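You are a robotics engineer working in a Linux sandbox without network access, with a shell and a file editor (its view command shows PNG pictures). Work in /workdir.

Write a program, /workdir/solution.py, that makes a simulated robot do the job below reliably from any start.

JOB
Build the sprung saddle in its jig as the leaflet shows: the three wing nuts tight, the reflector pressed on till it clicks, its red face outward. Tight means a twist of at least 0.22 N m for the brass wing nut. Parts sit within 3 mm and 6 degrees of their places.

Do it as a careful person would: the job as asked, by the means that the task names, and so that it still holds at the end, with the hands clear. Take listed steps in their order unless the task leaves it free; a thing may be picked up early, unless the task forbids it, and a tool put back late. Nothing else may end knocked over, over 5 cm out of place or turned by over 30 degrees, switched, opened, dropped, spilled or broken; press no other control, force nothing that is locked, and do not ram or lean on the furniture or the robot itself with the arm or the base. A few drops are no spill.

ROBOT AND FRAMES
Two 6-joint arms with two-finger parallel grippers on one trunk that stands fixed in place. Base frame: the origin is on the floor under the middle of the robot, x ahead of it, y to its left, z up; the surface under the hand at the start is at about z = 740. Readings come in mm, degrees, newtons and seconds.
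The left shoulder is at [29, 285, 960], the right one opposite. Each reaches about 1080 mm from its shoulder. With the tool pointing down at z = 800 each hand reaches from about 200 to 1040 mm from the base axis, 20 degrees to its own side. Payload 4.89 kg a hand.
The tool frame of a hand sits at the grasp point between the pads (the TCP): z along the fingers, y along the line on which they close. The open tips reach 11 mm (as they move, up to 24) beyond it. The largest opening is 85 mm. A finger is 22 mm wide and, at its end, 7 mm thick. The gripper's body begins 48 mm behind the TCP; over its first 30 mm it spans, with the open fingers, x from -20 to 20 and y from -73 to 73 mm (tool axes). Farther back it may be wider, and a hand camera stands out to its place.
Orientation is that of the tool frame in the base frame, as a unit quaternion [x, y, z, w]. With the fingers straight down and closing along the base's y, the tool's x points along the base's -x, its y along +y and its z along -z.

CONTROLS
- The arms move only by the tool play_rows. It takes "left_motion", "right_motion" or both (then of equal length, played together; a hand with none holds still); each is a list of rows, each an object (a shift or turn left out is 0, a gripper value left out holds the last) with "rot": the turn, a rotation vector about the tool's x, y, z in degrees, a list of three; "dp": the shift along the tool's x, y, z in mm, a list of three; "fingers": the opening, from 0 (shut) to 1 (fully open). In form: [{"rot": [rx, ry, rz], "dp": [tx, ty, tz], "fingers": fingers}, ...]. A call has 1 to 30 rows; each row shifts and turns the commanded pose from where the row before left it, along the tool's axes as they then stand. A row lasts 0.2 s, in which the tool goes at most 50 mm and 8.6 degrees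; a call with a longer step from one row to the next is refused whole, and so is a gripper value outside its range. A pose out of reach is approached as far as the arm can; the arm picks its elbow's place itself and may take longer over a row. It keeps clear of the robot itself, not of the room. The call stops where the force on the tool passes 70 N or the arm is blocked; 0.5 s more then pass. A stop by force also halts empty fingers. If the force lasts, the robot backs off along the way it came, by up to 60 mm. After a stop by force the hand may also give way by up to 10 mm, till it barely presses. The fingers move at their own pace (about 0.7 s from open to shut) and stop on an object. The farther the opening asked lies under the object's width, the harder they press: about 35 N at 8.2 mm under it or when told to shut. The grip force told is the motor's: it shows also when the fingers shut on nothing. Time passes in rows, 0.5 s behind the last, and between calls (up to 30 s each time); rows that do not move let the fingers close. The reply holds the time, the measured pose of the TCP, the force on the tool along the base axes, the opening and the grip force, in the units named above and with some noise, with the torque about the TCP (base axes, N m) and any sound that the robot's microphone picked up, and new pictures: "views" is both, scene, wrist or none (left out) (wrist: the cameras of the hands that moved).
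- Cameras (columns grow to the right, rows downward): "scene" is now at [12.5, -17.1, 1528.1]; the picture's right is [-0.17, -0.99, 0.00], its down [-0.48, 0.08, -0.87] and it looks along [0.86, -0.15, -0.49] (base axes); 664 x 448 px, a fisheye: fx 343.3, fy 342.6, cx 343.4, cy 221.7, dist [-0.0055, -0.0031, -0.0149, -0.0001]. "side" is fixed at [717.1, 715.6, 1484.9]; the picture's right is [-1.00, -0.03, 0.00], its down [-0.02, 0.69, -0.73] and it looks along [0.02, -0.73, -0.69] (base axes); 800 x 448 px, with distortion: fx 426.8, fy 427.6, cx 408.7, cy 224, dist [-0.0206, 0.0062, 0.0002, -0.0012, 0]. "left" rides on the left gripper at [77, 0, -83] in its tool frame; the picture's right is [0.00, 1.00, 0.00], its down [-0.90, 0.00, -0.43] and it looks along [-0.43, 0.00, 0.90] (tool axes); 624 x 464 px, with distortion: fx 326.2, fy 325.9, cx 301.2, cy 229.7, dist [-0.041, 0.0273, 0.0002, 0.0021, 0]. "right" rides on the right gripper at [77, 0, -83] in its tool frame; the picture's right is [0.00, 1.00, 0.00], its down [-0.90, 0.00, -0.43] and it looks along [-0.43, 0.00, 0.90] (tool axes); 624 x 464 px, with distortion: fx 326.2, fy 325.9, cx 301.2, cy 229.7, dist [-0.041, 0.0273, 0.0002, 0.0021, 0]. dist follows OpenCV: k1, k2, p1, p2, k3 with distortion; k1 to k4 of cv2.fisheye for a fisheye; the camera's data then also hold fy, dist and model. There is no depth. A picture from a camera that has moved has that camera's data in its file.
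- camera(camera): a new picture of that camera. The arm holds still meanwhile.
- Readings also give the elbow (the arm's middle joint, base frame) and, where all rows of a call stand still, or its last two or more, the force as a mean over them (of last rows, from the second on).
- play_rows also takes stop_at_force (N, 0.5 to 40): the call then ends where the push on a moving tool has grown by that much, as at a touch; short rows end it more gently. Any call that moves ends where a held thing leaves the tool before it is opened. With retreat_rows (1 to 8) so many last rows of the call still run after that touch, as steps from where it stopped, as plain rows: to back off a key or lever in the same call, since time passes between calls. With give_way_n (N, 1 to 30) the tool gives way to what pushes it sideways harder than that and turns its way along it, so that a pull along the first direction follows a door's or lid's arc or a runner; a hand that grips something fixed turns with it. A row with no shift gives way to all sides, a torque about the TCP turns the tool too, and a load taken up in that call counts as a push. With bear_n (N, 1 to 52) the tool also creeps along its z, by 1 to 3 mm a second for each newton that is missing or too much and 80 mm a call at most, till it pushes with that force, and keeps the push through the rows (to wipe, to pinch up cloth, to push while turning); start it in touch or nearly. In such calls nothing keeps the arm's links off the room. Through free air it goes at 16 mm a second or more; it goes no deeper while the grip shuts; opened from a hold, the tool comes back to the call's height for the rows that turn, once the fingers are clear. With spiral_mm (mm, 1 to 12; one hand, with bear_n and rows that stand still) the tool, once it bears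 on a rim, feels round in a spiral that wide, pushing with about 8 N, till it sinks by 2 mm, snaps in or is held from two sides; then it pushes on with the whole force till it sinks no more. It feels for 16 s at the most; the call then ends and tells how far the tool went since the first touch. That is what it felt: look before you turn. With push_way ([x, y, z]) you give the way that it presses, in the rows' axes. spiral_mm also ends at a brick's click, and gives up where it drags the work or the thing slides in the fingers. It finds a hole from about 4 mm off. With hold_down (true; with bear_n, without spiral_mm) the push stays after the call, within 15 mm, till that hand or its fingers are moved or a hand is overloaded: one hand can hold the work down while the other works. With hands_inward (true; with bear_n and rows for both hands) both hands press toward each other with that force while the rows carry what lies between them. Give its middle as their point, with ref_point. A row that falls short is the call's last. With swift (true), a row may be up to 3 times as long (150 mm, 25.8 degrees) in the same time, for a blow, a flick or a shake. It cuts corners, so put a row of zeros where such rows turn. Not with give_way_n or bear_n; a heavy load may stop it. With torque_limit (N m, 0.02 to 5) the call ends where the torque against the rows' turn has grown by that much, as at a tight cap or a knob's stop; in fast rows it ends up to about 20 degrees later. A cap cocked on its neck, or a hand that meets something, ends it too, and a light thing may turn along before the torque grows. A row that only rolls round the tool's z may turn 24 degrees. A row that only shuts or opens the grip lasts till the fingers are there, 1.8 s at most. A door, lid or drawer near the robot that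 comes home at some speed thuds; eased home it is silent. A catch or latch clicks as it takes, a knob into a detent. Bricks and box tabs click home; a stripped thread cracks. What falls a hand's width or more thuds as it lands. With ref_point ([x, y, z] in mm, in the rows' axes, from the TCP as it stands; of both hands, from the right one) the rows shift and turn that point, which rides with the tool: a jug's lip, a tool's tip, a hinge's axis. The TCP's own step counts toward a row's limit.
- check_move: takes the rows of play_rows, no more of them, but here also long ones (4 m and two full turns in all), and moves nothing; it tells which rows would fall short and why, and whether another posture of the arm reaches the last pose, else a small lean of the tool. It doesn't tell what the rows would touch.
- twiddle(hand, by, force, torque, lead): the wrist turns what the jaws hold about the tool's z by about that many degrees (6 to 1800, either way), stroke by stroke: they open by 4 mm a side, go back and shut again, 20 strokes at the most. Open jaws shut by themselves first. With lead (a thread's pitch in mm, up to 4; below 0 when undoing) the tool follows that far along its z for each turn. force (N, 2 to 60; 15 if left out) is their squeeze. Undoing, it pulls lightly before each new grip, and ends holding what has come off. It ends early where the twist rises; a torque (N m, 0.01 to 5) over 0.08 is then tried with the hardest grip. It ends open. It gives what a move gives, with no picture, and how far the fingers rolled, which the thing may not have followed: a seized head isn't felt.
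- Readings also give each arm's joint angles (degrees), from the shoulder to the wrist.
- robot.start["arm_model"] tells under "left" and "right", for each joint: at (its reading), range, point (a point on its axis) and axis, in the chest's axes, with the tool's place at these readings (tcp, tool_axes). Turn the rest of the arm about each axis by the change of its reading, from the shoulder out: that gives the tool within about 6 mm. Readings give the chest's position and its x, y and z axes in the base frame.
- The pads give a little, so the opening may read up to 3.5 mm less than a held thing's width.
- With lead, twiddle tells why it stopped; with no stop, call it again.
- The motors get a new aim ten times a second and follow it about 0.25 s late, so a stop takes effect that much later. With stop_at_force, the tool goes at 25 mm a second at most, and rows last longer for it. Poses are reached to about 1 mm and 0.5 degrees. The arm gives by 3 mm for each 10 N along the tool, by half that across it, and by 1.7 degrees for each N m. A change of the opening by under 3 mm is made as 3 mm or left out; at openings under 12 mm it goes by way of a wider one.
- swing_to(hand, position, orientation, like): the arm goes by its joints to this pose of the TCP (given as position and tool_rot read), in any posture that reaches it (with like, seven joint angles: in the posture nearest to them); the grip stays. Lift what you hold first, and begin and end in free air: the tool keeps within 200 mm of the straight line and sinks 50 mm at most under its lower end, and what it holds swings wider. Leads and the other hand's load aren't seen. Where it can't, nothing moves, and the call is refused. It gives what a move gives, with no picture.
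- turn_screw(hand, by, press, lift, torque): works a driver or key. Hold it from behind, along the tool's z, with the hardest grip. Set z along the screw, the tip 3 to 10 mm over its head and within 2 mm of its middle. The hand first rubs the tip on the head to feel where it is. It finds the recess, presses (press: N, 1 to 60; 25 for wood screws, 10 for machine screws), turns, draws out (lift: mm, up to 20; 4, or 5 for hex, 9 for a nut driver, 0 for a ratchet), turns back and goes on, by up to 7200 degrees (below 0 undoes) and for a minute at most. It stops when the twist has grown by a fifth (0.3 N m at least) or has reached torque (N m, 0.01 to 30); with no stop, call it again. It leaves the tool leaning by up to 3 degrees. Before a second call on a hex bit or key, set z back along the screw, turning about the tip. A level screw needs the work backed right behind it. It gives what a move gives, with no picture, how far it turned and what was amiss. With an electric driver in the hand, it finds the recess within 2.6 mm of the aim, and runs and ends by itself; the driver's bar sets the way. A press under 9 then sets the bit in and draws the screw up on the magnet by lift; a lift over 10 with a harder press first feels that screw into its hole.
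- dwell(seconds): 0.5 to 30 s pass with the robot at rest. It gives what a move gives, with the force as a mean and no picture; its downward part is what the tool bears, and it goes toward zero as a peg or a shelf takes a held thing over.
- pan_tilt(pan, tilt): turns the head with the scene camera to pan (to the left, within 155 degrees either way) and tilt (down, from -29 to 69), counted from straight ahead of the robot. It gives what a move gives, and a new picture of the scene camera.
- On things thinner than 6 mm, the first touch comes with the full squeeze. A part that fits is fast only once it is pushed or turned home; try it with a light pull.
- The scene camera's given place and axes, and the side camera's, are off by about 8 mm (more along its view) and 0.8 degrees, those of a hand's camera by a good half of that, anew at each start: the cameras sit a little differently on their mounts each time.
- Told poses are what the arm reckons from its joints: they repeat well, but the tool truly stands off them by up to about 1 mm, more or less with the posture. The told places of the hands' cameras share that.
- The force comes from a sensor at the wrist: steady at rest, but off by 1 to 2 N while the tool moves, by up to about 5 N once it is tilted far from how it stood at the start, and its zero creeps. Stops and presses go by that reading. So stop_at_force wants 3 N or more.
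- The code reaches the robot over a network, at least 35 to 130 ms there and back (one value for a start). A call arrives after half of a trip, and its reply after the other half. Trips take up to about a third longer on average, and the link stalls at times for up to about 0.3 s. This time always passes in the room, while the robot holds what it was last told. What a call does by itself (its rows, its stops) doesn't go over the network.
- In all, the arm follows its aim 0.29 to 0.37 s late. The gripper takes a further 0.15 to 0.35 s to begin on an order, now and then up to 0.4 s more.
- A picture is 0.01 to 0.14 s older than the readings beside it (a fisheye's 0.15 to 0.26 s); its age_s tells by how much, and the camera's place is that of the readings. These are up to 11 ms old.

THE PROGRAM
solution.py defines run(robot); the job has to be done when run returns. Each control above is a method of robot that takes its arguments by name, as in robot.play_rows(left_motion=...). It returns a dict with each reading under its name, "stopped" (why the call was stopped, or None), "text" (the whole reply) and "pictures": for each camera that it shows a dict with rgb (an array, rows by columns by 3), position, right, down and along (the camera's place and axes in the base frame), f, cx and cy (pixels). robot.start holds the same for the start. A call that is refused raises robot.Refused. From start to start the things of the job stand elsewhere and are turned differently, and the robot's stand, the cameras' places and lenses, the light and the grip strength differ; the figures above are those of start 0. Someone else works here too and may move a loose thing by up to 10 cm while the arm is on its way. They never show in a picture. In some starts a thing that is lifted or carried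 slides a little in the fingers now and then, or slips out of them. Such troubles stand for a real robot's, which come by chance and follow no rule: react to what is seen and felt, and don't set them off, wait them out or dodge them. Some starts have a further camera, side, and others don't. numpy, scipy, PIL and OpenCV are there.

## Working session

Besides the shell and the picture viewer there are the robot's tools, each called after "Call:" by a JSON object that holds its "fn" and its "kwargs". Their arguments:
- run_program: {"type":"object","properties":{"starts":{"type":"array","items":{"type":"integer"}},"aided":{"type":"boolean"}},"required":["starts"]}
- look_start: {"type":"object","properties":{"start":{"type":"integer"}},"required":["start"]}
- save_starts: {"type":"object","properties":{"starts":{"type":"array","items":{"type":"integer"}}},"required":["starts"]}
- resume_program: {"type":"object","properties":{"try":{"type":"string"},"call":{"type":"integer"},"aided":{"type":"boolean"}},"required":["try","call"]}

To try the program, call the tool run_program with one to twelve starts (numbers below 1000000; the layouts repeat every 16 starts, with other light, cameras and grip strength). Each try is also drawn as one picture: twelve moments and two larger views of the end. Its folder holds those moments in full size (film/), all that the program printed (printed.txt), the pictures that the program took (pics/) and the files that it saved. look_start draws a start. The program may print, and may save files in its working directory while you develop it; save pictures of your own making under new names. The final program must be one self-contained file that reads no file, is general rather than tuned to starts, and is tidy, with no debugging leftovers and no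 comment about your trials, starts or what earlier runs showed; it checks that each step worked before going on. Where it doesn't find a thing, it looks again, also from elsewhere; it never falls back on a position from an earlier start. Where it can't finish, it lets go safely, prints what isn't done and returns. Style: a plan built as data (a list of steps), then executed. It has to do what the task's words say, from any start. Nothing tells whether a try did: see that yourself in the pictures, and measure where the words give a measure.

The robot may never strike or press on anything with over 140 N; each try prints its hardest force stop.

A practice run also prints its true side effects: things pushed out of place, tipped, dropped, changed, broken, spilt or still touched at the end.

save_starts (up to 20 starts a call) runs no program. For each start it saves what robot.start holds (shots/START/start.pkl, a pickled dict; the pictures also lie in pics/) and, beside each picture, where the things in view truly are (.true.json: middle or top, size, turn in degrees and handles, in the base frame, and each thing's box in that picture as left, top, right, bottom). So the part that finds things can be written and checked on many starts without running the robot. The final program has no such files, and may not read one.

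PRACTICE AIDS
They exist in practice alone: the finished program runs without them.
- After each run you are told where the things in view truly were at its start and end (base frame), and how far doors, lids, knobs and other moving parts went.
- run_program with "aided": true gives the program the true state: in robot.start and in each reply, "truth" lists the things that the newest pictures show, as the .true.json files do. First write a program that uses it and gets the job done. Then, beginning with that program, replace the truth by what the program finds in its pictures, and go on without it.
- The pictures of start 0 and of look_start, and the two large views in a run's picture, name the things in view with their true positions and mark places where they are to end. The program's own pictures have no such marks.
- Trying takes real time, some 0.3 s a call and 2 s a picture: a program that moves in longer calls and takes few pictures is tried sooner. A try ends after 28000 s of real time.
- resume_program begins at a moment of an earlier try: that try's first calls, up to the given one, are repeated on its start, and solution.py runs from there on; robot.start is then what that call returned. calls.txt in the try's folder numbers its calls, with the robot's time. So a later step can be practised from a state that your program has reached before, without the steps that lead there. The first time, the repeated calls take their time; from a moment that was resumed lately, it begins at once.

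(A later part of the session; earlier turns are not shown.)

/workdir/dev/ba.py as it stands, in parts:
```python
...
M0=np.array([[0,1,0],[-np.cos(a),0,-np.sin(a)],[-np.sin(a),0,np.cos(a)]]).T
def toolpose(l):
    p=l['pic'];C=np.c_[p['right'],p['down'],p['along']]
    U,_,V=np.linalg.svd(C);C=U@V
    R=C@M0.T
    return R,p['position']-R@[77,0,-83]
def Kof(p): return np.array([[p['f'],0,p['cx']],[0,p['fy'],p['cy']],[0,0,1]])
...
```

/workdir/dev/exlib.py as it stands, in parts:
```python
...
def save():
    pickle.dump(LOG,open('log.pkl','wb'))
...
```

View /workdir/tmp/a.png

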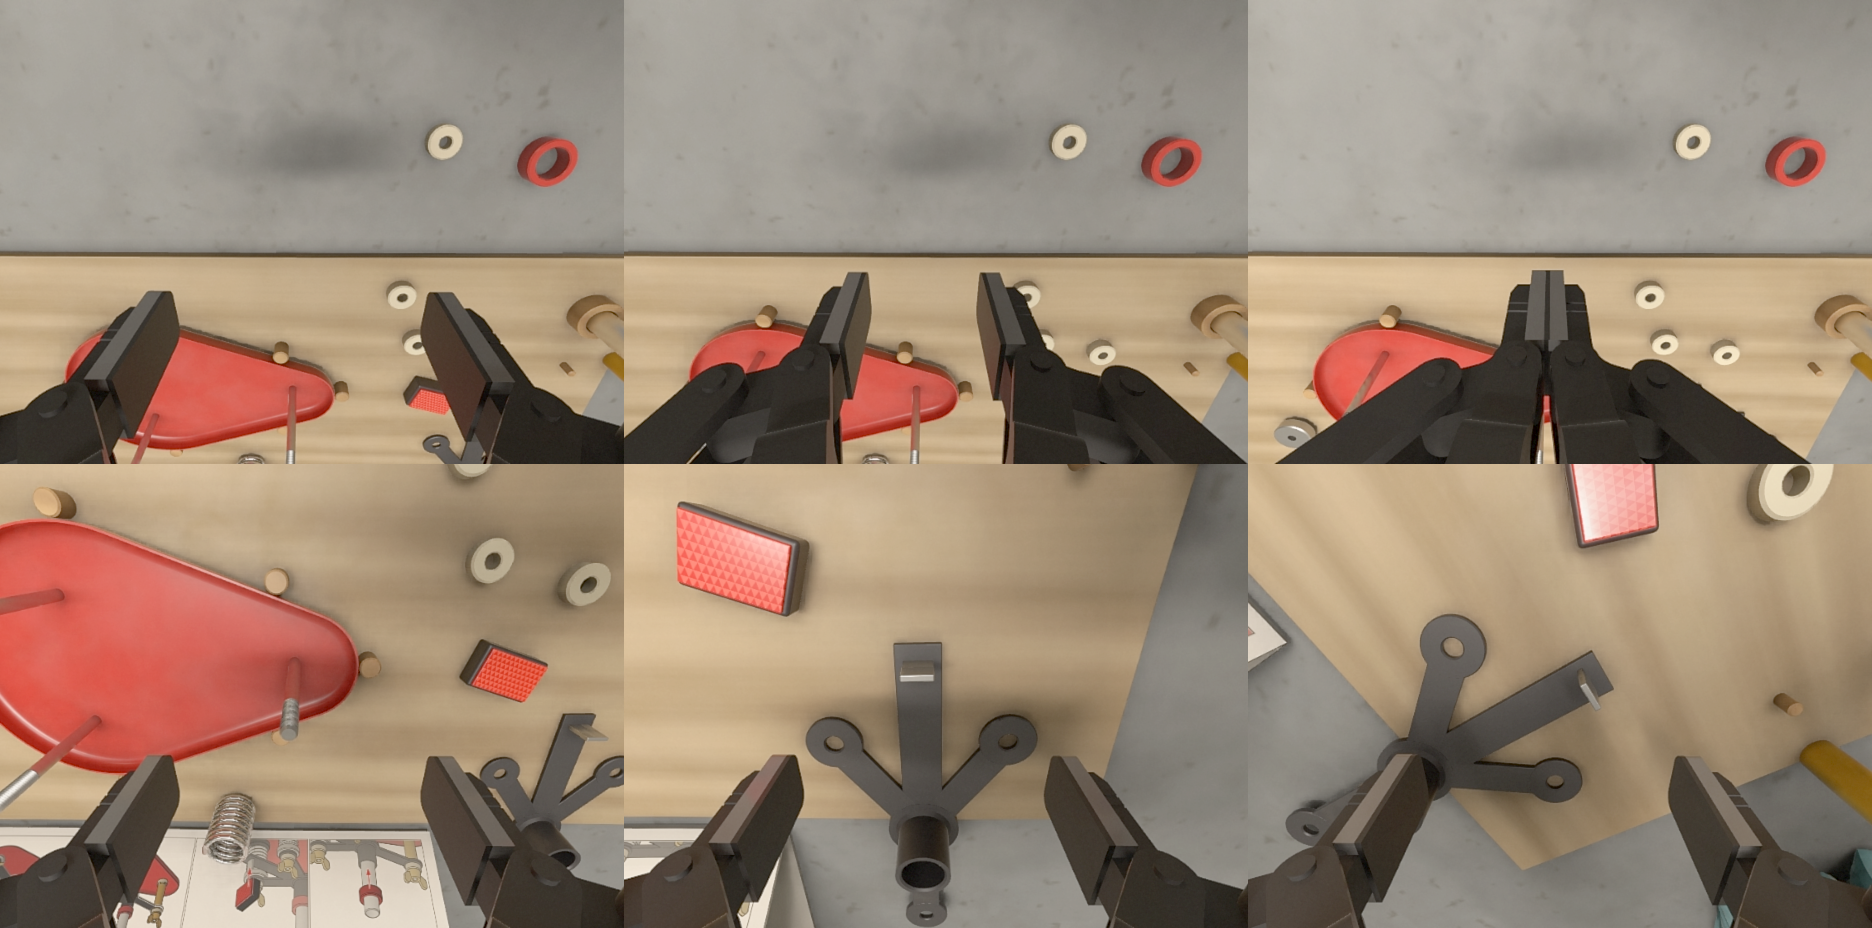

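```bash
cd /workdir; python3 - <<'E'
import pickle,numpy as np
from PIL import Image
im=Image.new('RGB',(468*4,270*5))
for i,s in enumerate([1,2,3,4,5,6,7,8,9,10,11,12,13,14,15,16,17,21,32,0]):
    c='left' if i%2 else 'right'
    im.paste(Image.open(f'shots/{s}/pics/000_{c}.png').crop((0,100,624,460)).resize((468,270),Image.LANCZOS),((i%4)*468,(i//4)*270))
im.save('tmp/a.png')
E
```

```text
(no output)
```

View /workdir/tmp/a.png

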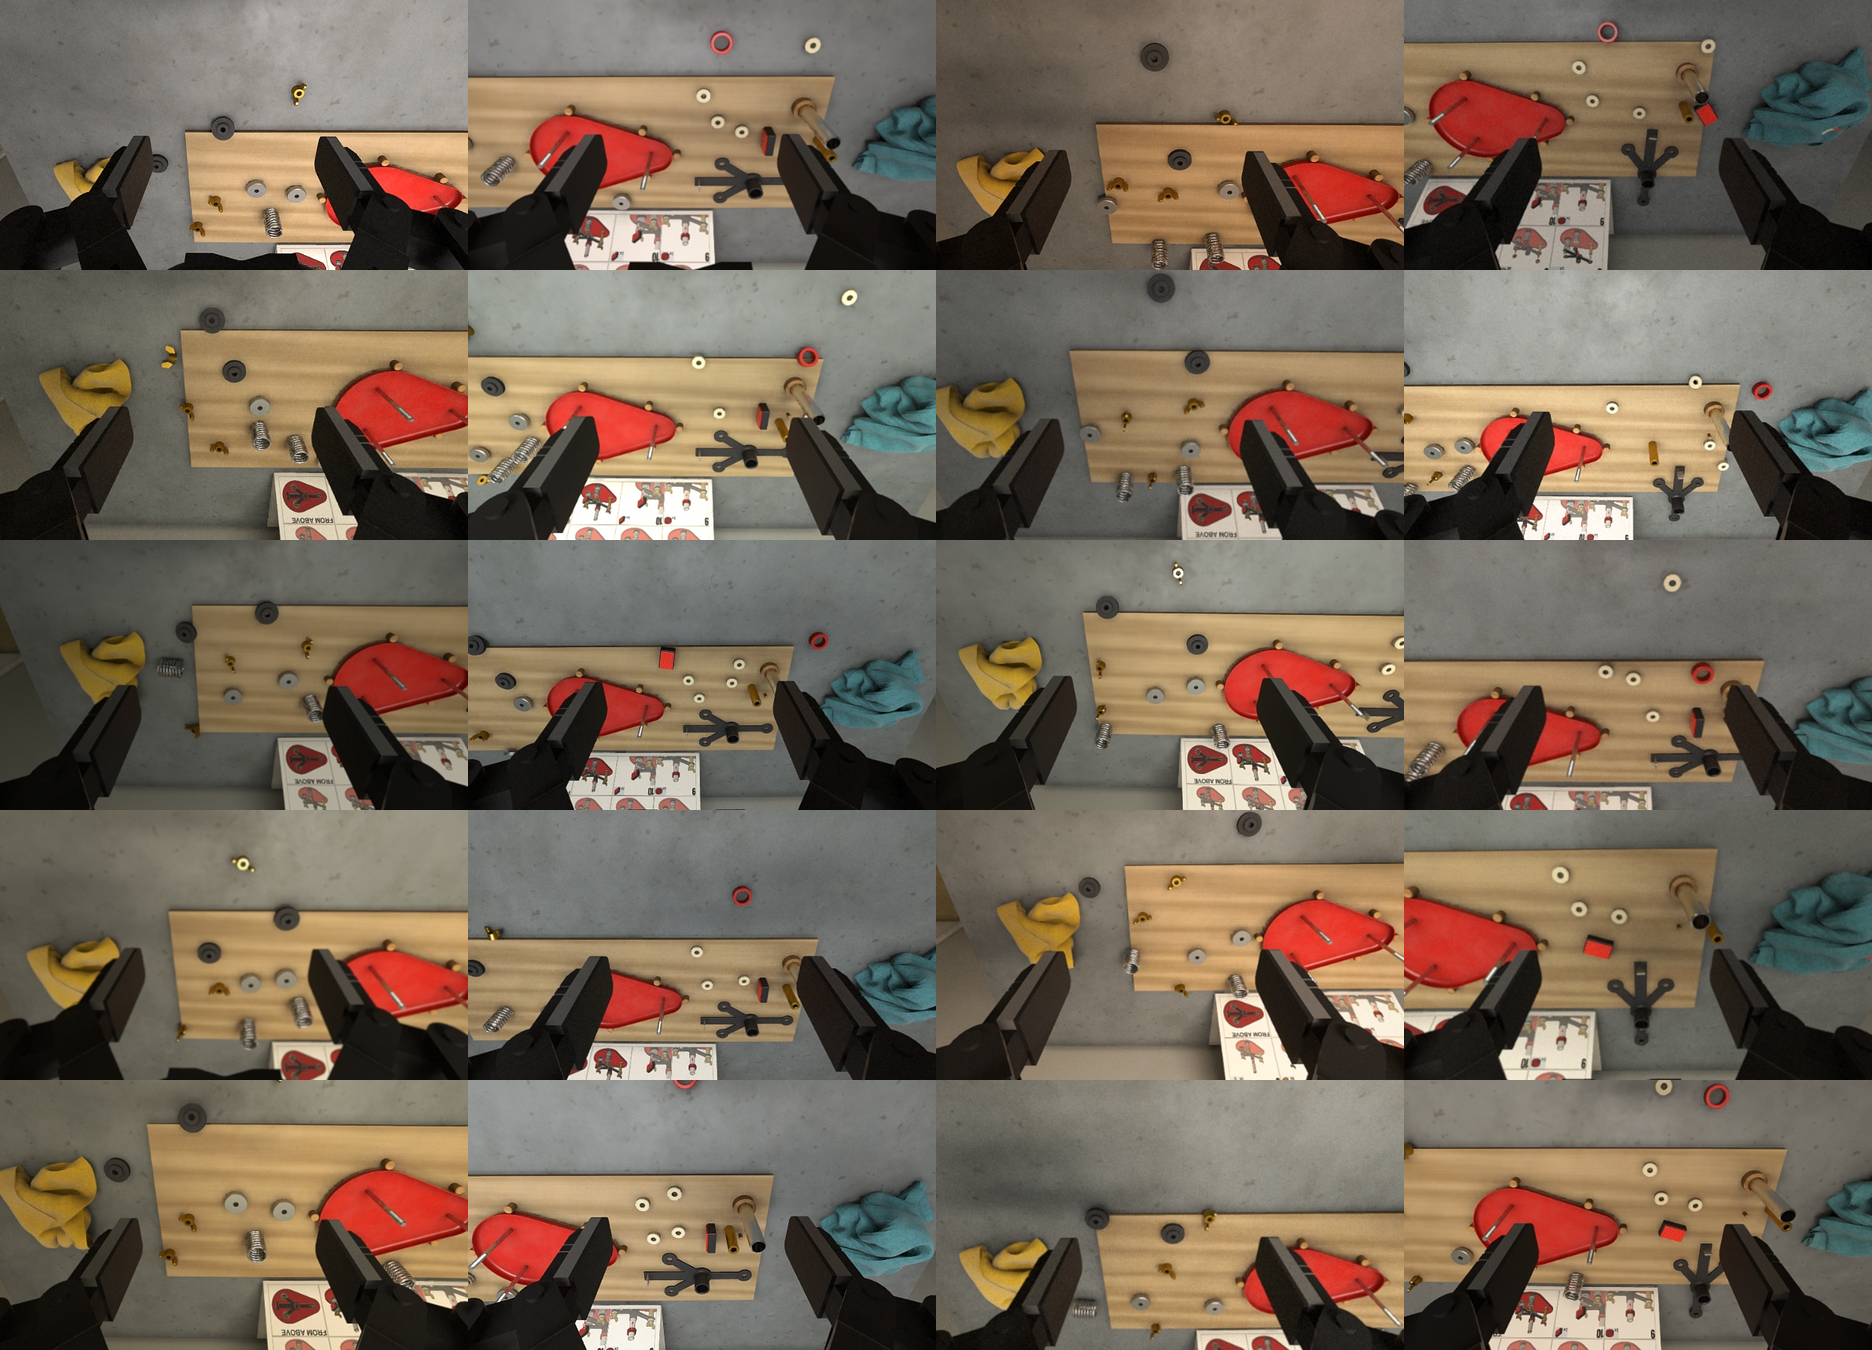

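```bash
cd /workdir; cat > dev/rect.py <<'E'
import sys; sys.path.insert(0,'/workdir/dev')
from ba import *
def cam(l,x):
    R,t=toolpose(l); M=Rot.from_rotvec(np.radians(x[3:6])).as_matrix()@M0
    return R@M,t+R@(np.array([77,0,-83])+x[:3])
def rect(l,x,o,u,v,ur,vr,s=4,g=0.7,grid=10):
    C,c=cam(l,np.array(x));o,u,v=map(np.array,(o,u,v))
    U,V=np.meshgrid(np.arange(ur[0]*s,ur[1]*s)/s,np.arange(vr[1]*s,vr[0]*s,-1)/s)
    P=(o+U[...,None]*u+V[...,None]*v-c)@C
    uv=cv2.projectPoints(P.reshape(-1,3),np.zeros(3),np.zeros(3),Kof(l['pic']),l['pic']['dist'])[0].reshape(*U.shape,2).astype(np.float32)
    im=cv2.remap(l['pic']['rgb'],uv,None,cv2.INTER_CUBIC);im=(255*(im/255)**g).astype(np.uint8)
    ov=im.copy()
    for a in range(int(np.ceil(ur[0]/grid))*grid,ur[1],grid):
        X=int((a-ur[0])*s);cv2.line(ov,(X,0),(X,im.shape[0]),(0,255,255),1)
    for a in range(int(np.ceil(vr[0]/grid))*grid,vr[1],grid):
        Y=int((vr[1]-a)*s);cv2.line(ov,(0,Y),(im.shape[1],Y),(0,255,255),1)
    im=cv2.addWeighted(im,0.75,ov,0.25,0)
    for a in range(int(np.ceil(ur[0]/grid))*grid,ur[1],grid): cv2.putText(im,str(a),(int((a-ur[0])*s),10),0,0.35,(0,0,255))
    for a in range(int(np.ceil(vr[0]/grid))*grid,vr[1],grid): cv2.putText(im,str(a),(0,int((vr[1]-a)*s)),0,0.35,(0,0,255))
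    return im
def show(ims,f='tmp/a.png',cols=2):
    h=max(i.shape[0] for i in ims);w=max(i.shape[1] for i in ims)
    out=np.zeros((h*((len(ims)+cols-1)//cols),w*cols,3),np.uint8)
    for k,i in enumerate(ims): out[k//cols*h:k//cols*h+i.shape[0],k%cols*w:k%cols*w+i.shape[1]]=i
    cv2.imwrite(f,out[...,::-1])
XL=[-3.391,1.467,4.914,0.369,0.068,0.033]
E
python3 - <<'E'
import sys; sys.path.insert(0,'dev')
from rect import *
L=pickle.load(open('runs/004_start0/log.pkl','rb'))
a=rect(L[32],XL,(977,299,753),(1,0,0),(0,1,0),(-115,125),(-65,65))
b=rect(L[29],XL,(977,299,753),(1,0,0),(0,1,0),(-115,125),(-65,65))
c=rect(L[9],XL,(830,0,765),(0,1,0),(-1,0,0),(-115,135),(-90,90),s=3.8)
d=rect(L[2],XL,(830,0,0),(0,1,0),(0,0,1),(-115,135),(740,860),s=3.8)
show([a,b,c,d])
E
```

```text
(no output)
```

View /workdir/tmp/a.png

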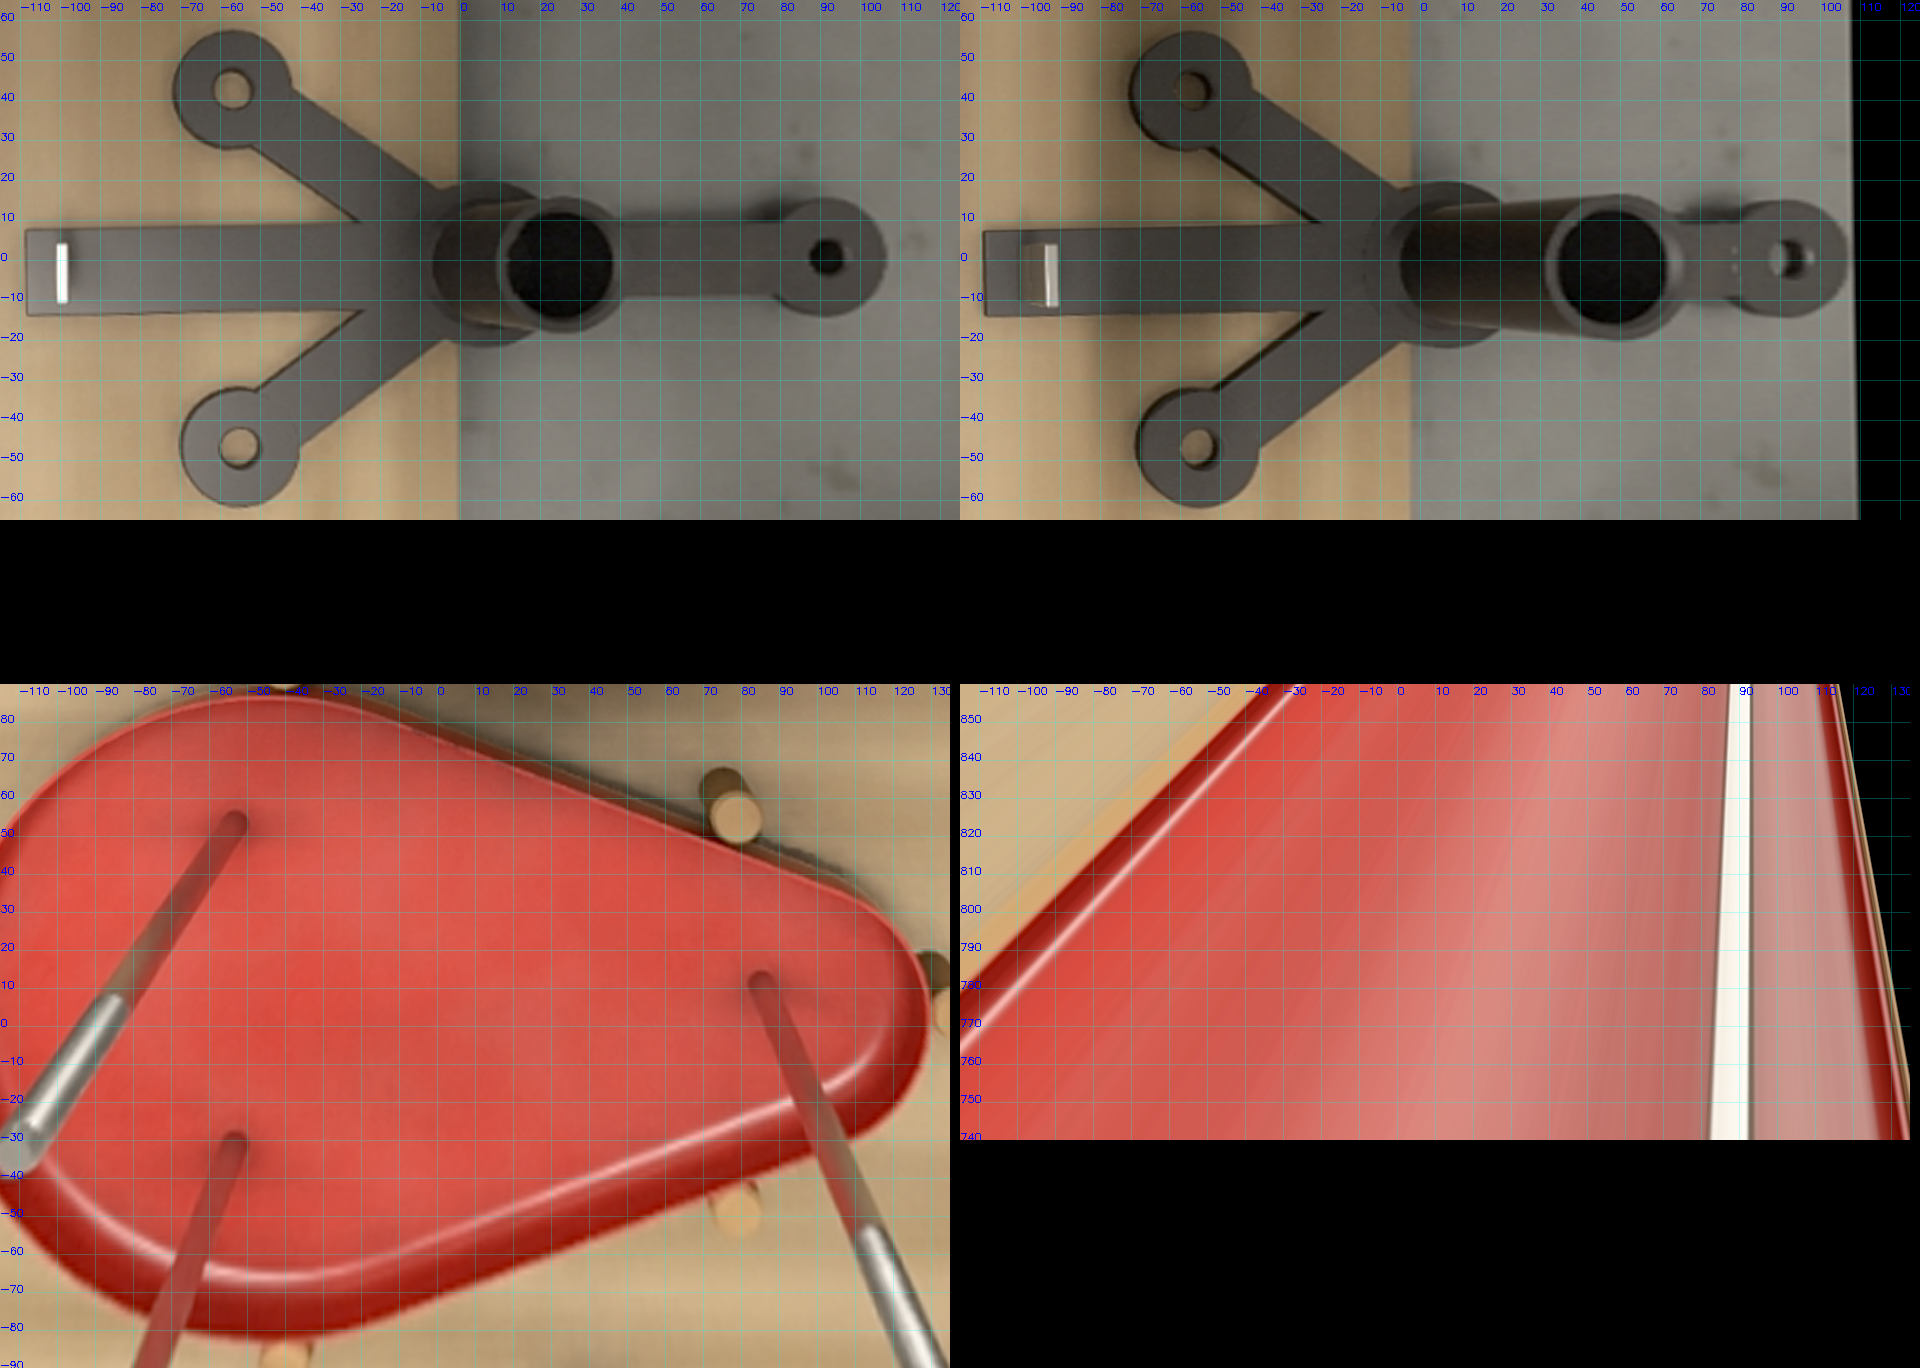

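```bash
cd /workdir; mkdir -p dev/src; cat > dev/src/10_geometry.py <<'E'
import cv2
import numpy as np
from scipy.spatial.transform import Rotation

X, Y, Z = np.eye(3)


# ---------------------------------------------------------------- poses (4 x 4, mm and degrees)

def unit(v):
    return v / np.maximum(np.linalg.norm(v, axis=-1, keepdims=True), 1e-9)


def shift(x=0.0, y=0.0, z=0.0):
    T = np.eye(4)
    T[:3, 3] = x, y, z
    return T


def turn(axis, degrees=1.0):
    T = np.eye(4)
    T[:3, :3] = Rotation.from_rotvec(np.radians(degrees) * np.asarray(axis, float)).as_matrix()
    return T


def about(point, T):
    return shift(*point) @ T @ shift(*-np.asarray(point))


def inverse(T):
    return np.linalg.inv(T)


def carry(T, points):
    return points @ T[:3, :3].T + T[:3, 3]


def rotvec(T):
    return np.degrees(Rotation.from_matrix(T[:3, :3]).as_rotvec())


def angle(a, b):
    return np.degrees(np.arccos(np.clip(unit(a) @ unit(b), -1, 1)))


def align(a, b):
    """The least turn that takes direction a to direction b."""
    axis = np.cross(a, b)
    return turn(unit(axis) if np.linalg.norm(axis) > 1e-9 else unit(np.cross(a, [0.8, 0.6, 0.01])), angle(a, b))


def heading(v):
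    return np.degrees(np.arctan2(v[1], v[0]))


def apart(a, b):
    """The level distance between two points."""
    return np.hypot(a[0] - b[0], a[1] - b[1])


def thin(count, most):
    """Indices of at most so many of count items, evenly spread."""
    return np.linspace(0, count - 1, min(count, most)).astype(int)


# ---------------------------------------------------------------- solids

def polygon_distance(corners, points):
    """Signed distance of plane points from a polygon, below zero inside."""
    near, inside = np.full(len(points), np.inf), np.zeros(len(points), bool)
    for a, b in zip(corners, np.roll(corners, -1, 0)):
        e, w = b - a, points - a
        if a[0] != 0 or b[0] != 0:
            near = np.minimum(near, np.linalg.norm(w - np.clip(w @ e / (e @ e), 0, 1)[:, None] * e, axis=1))
        if e[1] != 0:
            inside ^= ((a[1] > points[:, 1]) != (b[1] > points[:, 1])) & (w[:, 0] < e[0] * w[:, 1] / e[1])
    return np.where(inside, -near, near)


def sides(corners, spacing):
    """For each side of a counter-clockwise polygon: its start, points along it, its way and its outward normal."""
    for a, b in zip(corners, np.roll(corners, -1, 0)):
        n = max(1, round(np.linalg.norm(b - a) / spacing))
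        way = unit(b - a)
        yield a, a + np.outer((np.arange(n) + 0.5) / n, b - a), way, np.array([way[1], -way[0]])


class Piece:
    """A swept polygon. edges: rows of (point, way, the normals of both faces); skin: rows of (point, normal)."""

    def __init__(self, edges, skin, distance, paint, place):
        edges, skin = np.array(edges, float), np.array(skin, float)
        self.edges, self.skin = edges @ place[:3, :3].T, skin @ place[:3, :3].T
        self.edges[:, 0] += place[:3, 3]
        self.skin[:, 0] += place[:3, 3]
        self.paint = paint
        self.distance = lambda points: distance(carry(inverse(place), points))


def lathe(profile, paint, place=np.eye(4), spacing=2.0):
    """A profile of (radius, height) turned about z."""
    profile = np.array(profile, float)
    faces = list(sides(profile, spacing))
    edges, skin = [], []

    def spun(v, a):
        return v[0] * np.cos(a), v[0] * np.sin(a), v[1]

    def ring(radius):
        return np.linspace(0, 2 * np.pi, max(6, round(2 * np.pi * radius / spacing)), endpoint=False)

    for (corner, points, way, normal), (_, _, _, before) in zip(faces, faces[-1:] + faces):
        if corner[0] > 0:
            edges += [(spun(corner, a), (-np.sin(a), np.cos(a), 0), spun(before, a), spun(normal, a))
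                      for a in ring(corner[0])]
        for p in points[points[:, 0] > 0]:
            skin += [(spun(p, a), spun(normal, a)) for a in ring(p[0])]
            if normal[0] > 0.5:
                half = np.pi / 36
                edges += [(spun(p, a), spun(way, a), spun(normal, a - half), spun(normal, a + half))
                          for a in np.arange(36) * 2 * half]
    return Piece(edges, skin, lambda q: polygon_distance(profile, np.c_[np.hypot(q[:, 0], q[:, 1]), q[:, 2]]),
                 paint, place)


def prism(outline, low, high, paint, place=np.eye(4), spacing=2.0):
    """An outline of (x, y) drawn up from z = low to high."""
    outline = np.array(outline, float) + [1e-6, 0]
    faces = list(sides(outline, spacing))
    n = max(1, round((high - low) / spacing))
    levels = low + (np.arange(n) + 0.5) / n * (high - low)
    edges, skin = [], []
    for (corner, points, way, normal), (_, _, _, before) in zip(faces, faces[-1:] + faces):
        edges += [((*corner, z), Z, (*before, 0), (*normal, 0)) for z in levels]
        edges += [((*p, z), (*way, 0), (*normal, 0), cap) for p in points for z, cap in ((low, -Z), (high, Z))]
        skin += [((*p, z), (*normal, 0)) for p in points for z in levels]
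    (x0, y0), (x1, y1) = outline.min(0), outline.max(0)
    grid = np.mgrid[x0 + spacing / 2:x1:spacing, y0 + spacing / 2:y1:spacing].reshape(2, -1).T
    skin += [((*p, z), cap) for p in grid[polygon_distance(outline, grid) < 0] for z, cap in ((low, -Z), (high, Z))]

    def distance(q):
        d = np.c_[polygon_distance(outline, q[:, :2]), np.maximum(low - q[:, 2], q[:, 2] - high)]
        return np.linalg.norm(np.maximum(d, 0), axis=1) + np.minimum(d.max(1), 0)
    return Piece(edges, skin, distance, paint, place)


def tube(inner, outer, low, high, paint, place=np.eye(4)):
    return lathe([(inner, low), (outer, low), (outer, high), (inner, high)], paint, place)


def block(xs, ys, zs, paint, place=np.eye(4)):
    return prism([(xs[0], ys[0]), (xs[1], ys[0]), (xs[1], ys[1]), (xs[0], ys[1])], *zs, paint, place)


class Solid:
    """A union of pieces: its edges, its painted skin, and a grid that tells what is inside."""

    def __init__(self, *pieces, cell=0.6):
        edges, skin, paint = [], [], []
        for piece in pieces:
            e, s = piece.edges, piece.skin
            for other in pieces:
                if other is not piece:
                    off = 0.2 * unit(e[:, 2] - e[:, 3])
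                    e = e[np.minimum(other.distance(e[:, 0] + off), other.distance(e[:, 0] - off)) > 0]
                    s = s[other.distance(s[:, 0] + 0.2 * s[:, 1]) > 0]
            edges.append(e)
            skin.append(s)
            paint += [piece.paint] * len(s)
        self.edges, self.skin, self.paint = np.concatenate(edges), np.concatenate(skin), np.array(paint)
        self.sharp = np.sum(self.edges[:, 2] * self.edges[:, 3], 1) < 0.8
        self.points = np.r_[self.edges[self.sharp, 0], self.skin[:, 0]]
        self.low, self.high, self.cell = self.points.min(0), self.points.max(0), cell
        self.middle, self.radius = (self.low + self.high) / 2, np.linalg.norm(self.high - self.low) / 2
        self.filled = np.zeros(((self.high - self.low) / cell).astype(int) + 2, bool)
        for piece in pieces:
            first, last = ((f(piece.edges[:, 0], 0) - self.low) / cell for f in (np.min, np.max))
            cells = np.mgrid[tuple(slice(max(0, int(a)), int(b) + 1) for a, b in zip(first, last))].reshape(3, -1).T
            cells = cells[piece.distance(self.low + (cells + 0.5) * cell) < -0.55 * cell]
            self.filled[tuple(cells.T)] = True

    def hides(self, points, eye):
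        """Which of the points, in the solid's own frame, it hides from the eye."""
        way = unit(eye - points) + 1e-9
        ends = np.sort([(self.low - points) / way, (self.high - points) / way], 0)
        enter, leave = np.maximum(ends[0].max(1), 0.8), ends[1].min(1)
        hidden, through = np.zeros(len(points), bool), np.flatnonzero(leave > enter)
        if len(through):
            steps = np.arange(0, (leave - enter).max(), 2 * self.cell)
            t = np.minimum(enter[through, None] + steps, leave[through, None])
            cells = (points[through, None] + t[..., None] * way[through, None] - self.low) / self.cell
            hidden[through] = self.filled[tuple(np.maximum(cells, 0).astype(int).transpose(2, 0, 1))].any(1)
        return hidden
E
cat > dev/dims.py <<'E'
"""offline: fit shape parameters to pictures"""
import sys; sys.path.insert(0,'/workdir/dev')
from rect import *
exec(open('/workdir/dev/src/10_geometry.py').read())
class V:
    def __init__(s,l,x):
        s.l=l;s.set(x);p=l['pic'];s.K=Kof(p);s.d=p['dist']
        im=cv2.GaussianBlur(p['rgb'].astype(np.float32),(0,0),0.6)
        s.gx=cv2.Scharr(im,cv2.CV_32F,1,0)/32;s.gy=cv2.Scharr(im,cv2.CV_32F,0,1)/32
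    def set(s,x): s.C,s.c=cam(s.l,np.array(x,float))
    def proj(s,P):
        q=(P-s.c)@s.C;x=q[:,0]/q[:,2];y=q[:,1]/q[:,2];r=x*x+y*y;k=s.d
        f=1+k[0]*r+k[1]*r*r
        return np.c_[(x*f+2*k[2]*x*y+k[3]*(r+2*x*x))*s.K[0,0]+s.K[0,2],(y*f+k[2]*(r+2*y*y)+2*k[3]*x*y)*s.K[1,1]+s.K[1,2]]
def contour(S,T,v):
    eye=carry(inverse(T),v.c);e=S.edges;w=eye-e[:,0];a=np.sum(w*e[:,2],1)>0;b=np.sum(w*e[:,3],1)>0
    i=np.flatnonzero((a!=b)|(a&b&S.sharp));i=i[~S.hides(e[i,0],eye)]
    return i
def overlay(v,items,box=None,s=4,g=0.7):
    im=(255*(v.l['pic']['rgb']/255)**g).astype(np.uint8)
    U=np.concatenate([v.proj(carry(T,S.edges[contour(S,T,v),0])) for S,T in items])
    if box is None:
        c=(U.min(0)+U.max(0))/2;h=(U.max(0)-U.min(0)).max()/2+8;s=470/(2*h)
    else: c=np.array(box[:2]);h=box[2];s=box[3]
    A=np.array([[s,0,-s*(c[0]-h)],[0,s,-s*(c[1]-h)]])
    im=cv2.warpAffine(im,A,(int(2*h*s),int(2*h*s)),flags=cv2.INTER_CUBIC)
    for u in U@A[:,:2].T+A[:,2]: cv2.circle(im,(int(u[0]*16),int(u[1]*16)),16,(0,255,0),-1,cv2.LINE_AA,4)
    return im
def match(v,P,W,R):
    u=v.proj(P);t=unit(v.proj(P+W*0.1)-u);n=np.c_[t[:,1],-t[:,0]]
    s=np.arange(-R-.5,R+.6,0.5);q=(u[:,None]+n[:,None]*s[:,None]).astype(np.float32)
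    gx=cv2.remap(v.gx,q,None,cv2.INTER_CUBIC);gy=cv2.remap(v.gy,q,None,cv2.INTER_CUBIC)
    f=np.linalg.norm(gx*n[:,None,:1]+gy*n[:,None,1:],axis=2);ft=np.linalg.norm(gx*t[:,None,:1]+gy*t[:,None,1:],axis=2)
    pk=(f[:,1:-1]>=f[:,:-2])&(f[:,1:-1]>f[:,2:])&(f[:,1:-1]>2*ft[:,1:-1])
    sc=np.sqrt(f[:,1:-1])*pk*np.exp(-(s[1:-1]/R)**2*1.5);k=sc.argmax(1)+1;r=np.arange(len(P))
    a,b,c=f[r,k-1],f[r,k],f[r,k+1];off=s[k]+0.25*(a-c)/np.minimum(a-2*b+c,-1e-6)
    w=(sc.max(1)>0)*b*b/(b*b+16)*(b>1.5)
    return u+n*off[:,None],n,w
def fitdims(make,x0,views,free=None,Rs=(5,3,2,1.5,1.5),prior=0.05):
    """make(x)->(Solid,T); numerical derivative through nearest-sample lookup"""
    from scipy.spatial import cKDTree
    names=list(x0);x=dict(x0);free=free or names
    for R in Rs:
        S,T=make(**x);E=S.edges;P=carry(T,E[:,0]);D=[]
        tree=np.c_[E[:,0],E[:,1]*3,E[:,2]*3,E[:,3]*3]
        for k in free:
            S2,T2=make(**{**x,k:x[k]+0.02});E2=S2.edges
            j=cKDTree(np.c_[E2[:,0],E2[:,1]*3,E2[:,2]*3,E2[:,3]*3]).query(tree)[1]
            d=(carry(T2,E2[j,0])-P)/0.02;d[np.linalg.norm(d,axis=1)>4]=0;D.append(d)
        A=[];B=[];W=[]
        for v in views:
            i=contour(S,T,v);u=v.proj(P[i]);i=i[(u[:,0]>5)&(u[:,0]<618)&(u[:,1]>5)&(u[:,1]<458)]
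            if not len(i):continue
            q,n,w=match(v,P[i],E[i,1]@T[:3,:3].T,R);u=v.proj(P[i])
            A.append(np.array([np.sum((v.proj(P[i]+d[i]*0.01)-u)*n,1)*100 for d in D]).T);B.append(np.sum((q-u)*n,1));W.append(w)
        A,B,W=map(np.concatenate,(A,B,W));dx=np.zeros(len(free))
        for _ in range(6):
            w=W/(1+((B-A@dx)/(R/3))**2);H=A.T@(A*w[:,None])+prior*np.eye(len(free));dx=np.linalg.solve(H,A.T@(B*w))
        for k,d in zip(free,dx): x[k]+=d
    print({k:round(float(v),2) for k,v in x.items()},'med',np.median(np.abs(B[W>0.3])).round(2),(W>0.3).mean().round(2))
    return x
E
python3 - <<'E'
import sys; sys.path.insert(0,'dev')
from dims import *
L=pickle.load(open('runs/004_start0/log.pkl','rb'))
import time
def frame(x,y,z,yaw,t,xn,xr,yr,hole,eye,arm,tail,tw,hub,ht,so,si,sh,tx,tt,tb,th):
    ps=[tube(si,so,t,sh,0),tube(0,hub,0,ht,0),block((tail,0),(-tw,tw),(0,t),0),block((tx-tt,tx+tt),(-tb,tb),(t,th),1)]
    for p in((xn,0),(xr,yr),(xr,-yr)):
        ps+=[tube(hole,eye,0,t,0,shift(*p)),block((0,np.hypot(*p)-8),(-arm,arm),(0,t),0,turn(Z,heading(p)))]
    return Solid(*ps,cell=1),shift(x,y,z)@turn(Z,yaw)
vs=[V(L[i],XL) for i in range(29,35)]
x=dict(x=984,y=298,z=749,yaw=1,t=4,xn=85,xr=-65,yr=45,hole=5,eye=15,arm=9,tail=-116,tw=11,hub=21,ht=4.5,so=15,si=11.7,sh=34,tx=-108,tt=1.2,tb=7,th=20)
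t=time.time();x=fitdims(frame,x,vs,Rs=(5,3,2,1.5));print(time.time()-t)
show([overlay(v,[frame(**x)],box=(300,270,200,1.55)) for v in vs],cols=3)
E
```

```text
{'x': 983.27, 'y': 298.01, 'z': 750.37, 'yaw': 1.1, 't': 1.44, 'xn': 86.57, 'xr': -61.97, 'yr': 44.94, 'hole': 4.45, 'eye': 15.21, 'arm': 9.28, 'tail': -115.09, 'tw': 11.31, 'hub': 21.02, 'ht': 2.53, 'so': 14.5, 'si': 11.53, 'sh': 32.29, 'tx': -106.01, 'tt': 1.26, 'tb': 6.85, 'th': 20.26} med 0.31 0.87
8.18701982498169
```

View /workdir/tmp/a.png

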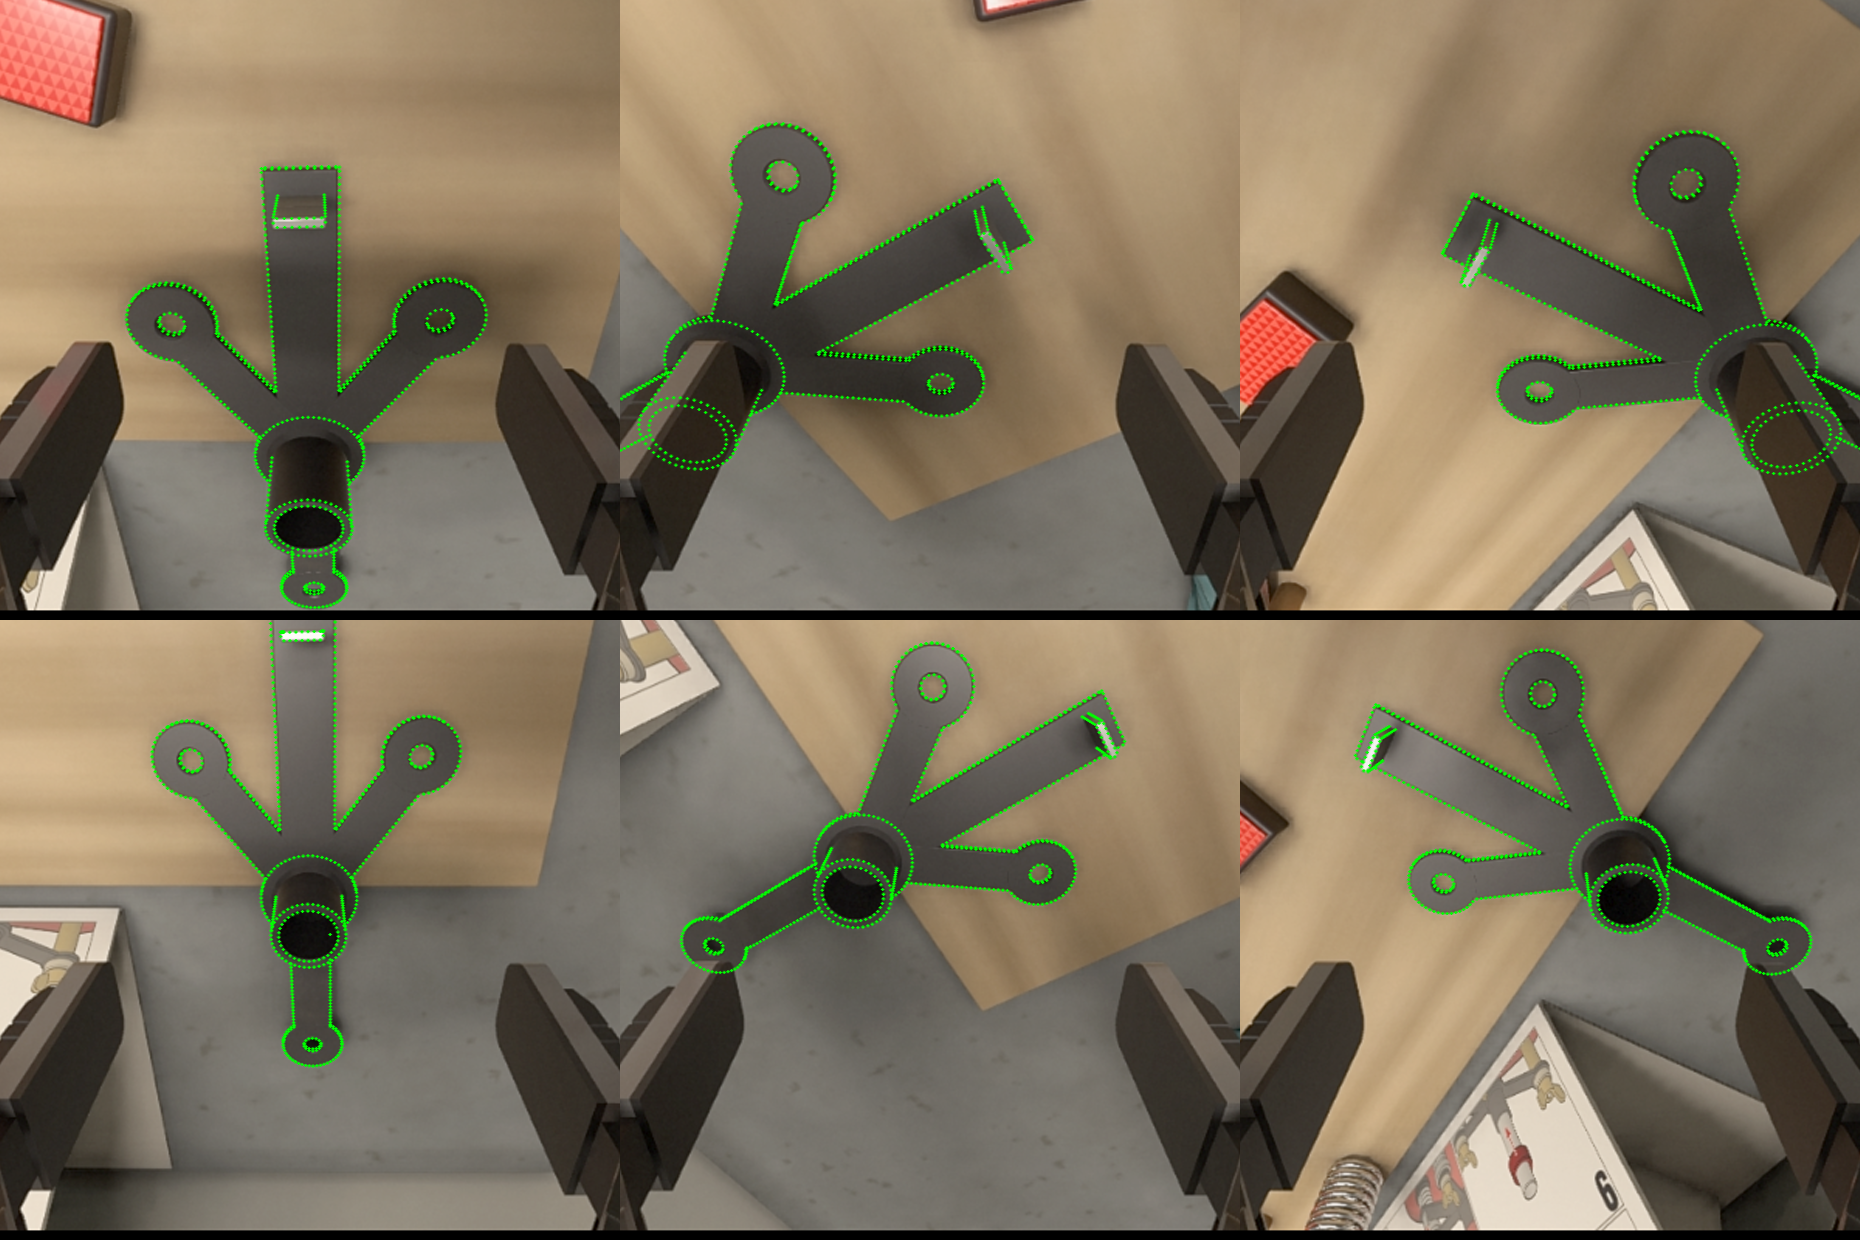

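```bash
cd /workdir; python3 - <<'E'
import sys; sys.path.insert(0,'dev')
from dims import *
L=pickle.load(open('runs/004_start0/log.pkl','rb'))
ims=[]
for i,tip in zip(range(13,20),(11,16,19.5,22,23,23.5,24)):
    l=L[i];R,t=toolpose(l);T=np.eye(4);T[:3,:3]=R;T[:3,3]=t;w=l['rd']['left_width']
    def pads(h,tip,th,x,y):
        return Solid(*[block((-11,11),sorted((s*h,s*(h+th))),(tip-37.5,tip),0) for s in(1,-1)],cell=1),T@shift(x,y,0)
    v=V(l,XL);print(w/2,end=' ')
    x=fitdims(pads,dict(h=w/2,tip=tip,th=7,x=0,y=0),[v],free=['h','tip','th','y'],Rs=(5,3,2,1.5))
    if i in(13,15,18): ims.append(overlay(v,[pads(**x)],box=(300,340,230,1.35) if i==13 else (300,340,120,2.6)))
def shell(x,y,z,yaw,xr,rr,xn,rn,h,fl,sr,sh,sn,d,yr):
    pts=np.r_[[(xr+rr*np.cos(a),rr*np.sin(a)) for a in np.linspace(np.arccos((rr-rn)/(xn-xr)),2*np.pi-np.arccos((rr-rn)/(xn-xr)),30)],[(xn+rn*np.cos(a),rn*np.sin(a)) for a in np.linspace(-1,1,12)*np.arccos((rr-rn)/(xn-xr))]]
    ps=[prism(pts,fl-1,fl,0,spacing=5)]
    for p,hh in(((86.5,0),sn),((86.5-d,yr),sh),((86.5-d,-yr),sh)): ps.append(tube(0,sr,fl,hh,1,shift(*p)))
    S=Solid(*ps,cell=1);e=S.edges;rim=np.abs(e[:,0,2]-fl)<1.01
    keep=~rim|((e[:,0,2]>fl-.01)&(np.abs(e[:,1,2])<.1)&(e[:,3,2]>.9))
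    e[rim&(e[:,3,2]>.9),0,2]=h;S.edges=e[keep];S.sharp=S.sharp[keep]
    return S,shift(x,y,z)@turn(Z,yaw)
vs=[V(L[i],XL) for i in range(0,13)]
x=dict(x=830,y=0,z=749,yaw=90,xr=-42,rr=84,xn=96,rn=33,h=17,fl=4,sr=4,sh=92,sn=92,d=149,yr=45)
x=fitdims(shell,x,vs,free=[k for k in x if k not in('z','fl')],Rs=(12,8,5,3,2,1.5))
ims+=[overlay(vs[i],[shell(**x)],box=(300,260,200,1.55)) for i in(0,7,12)]
show(ims,cols=3)
E
```

```text
42.6 {'h': 42.75, 'tip': 10.95, 'th': 6.59, 'x': 0.0, 'y': 0.1} med 0.09 0.79
35.25 {'h': 35.26, 'tip': 16.3, 'th': 6.58, 'x': 0.0, 'y': 0.1} med 0.09 0.82
27.6 {'h': 27.75, 'tip': 20.08, 'th': 6.58, 'x': 0.0, 'y': 0.09} med 0.08 0.78
20.2 {'h': 20.25, 'tip': 22.59, 'th': 6.58, 'x': 0.0, 'y': 0.09} med 0.08 0.76
15.2 {'h': 15.25, 'tip': 23.66, 'th': 6.58, 'x': 0.0, 'y': 0.1} med 0.09 0.75
10.2 {'h': 10.24, 'tip': 24.26, 'th': 6.59, 'x': 0.0, 'y': 0.09} med 0.08 0.74
5.2 {'h': 5.22, 'tip': 24.43, 'th': 6.59, 'x': 0.0, 'y': 0.09} med 0.12 0.73
{'x': 829.42, 'y': 3.26, 'z': 749.0, 'yaw': 90.02, 'xr': -48.59, 'rr': 84.72, 'xn': 91.64, 'rn': 34.56, 'h': 15.38, 'fl': 4.0, 'sr': 3.88, 'sh': 91.48, 'sn': 91.72, 'd': 148.16, 'yr': 45.01} med 0.2 0.9
```

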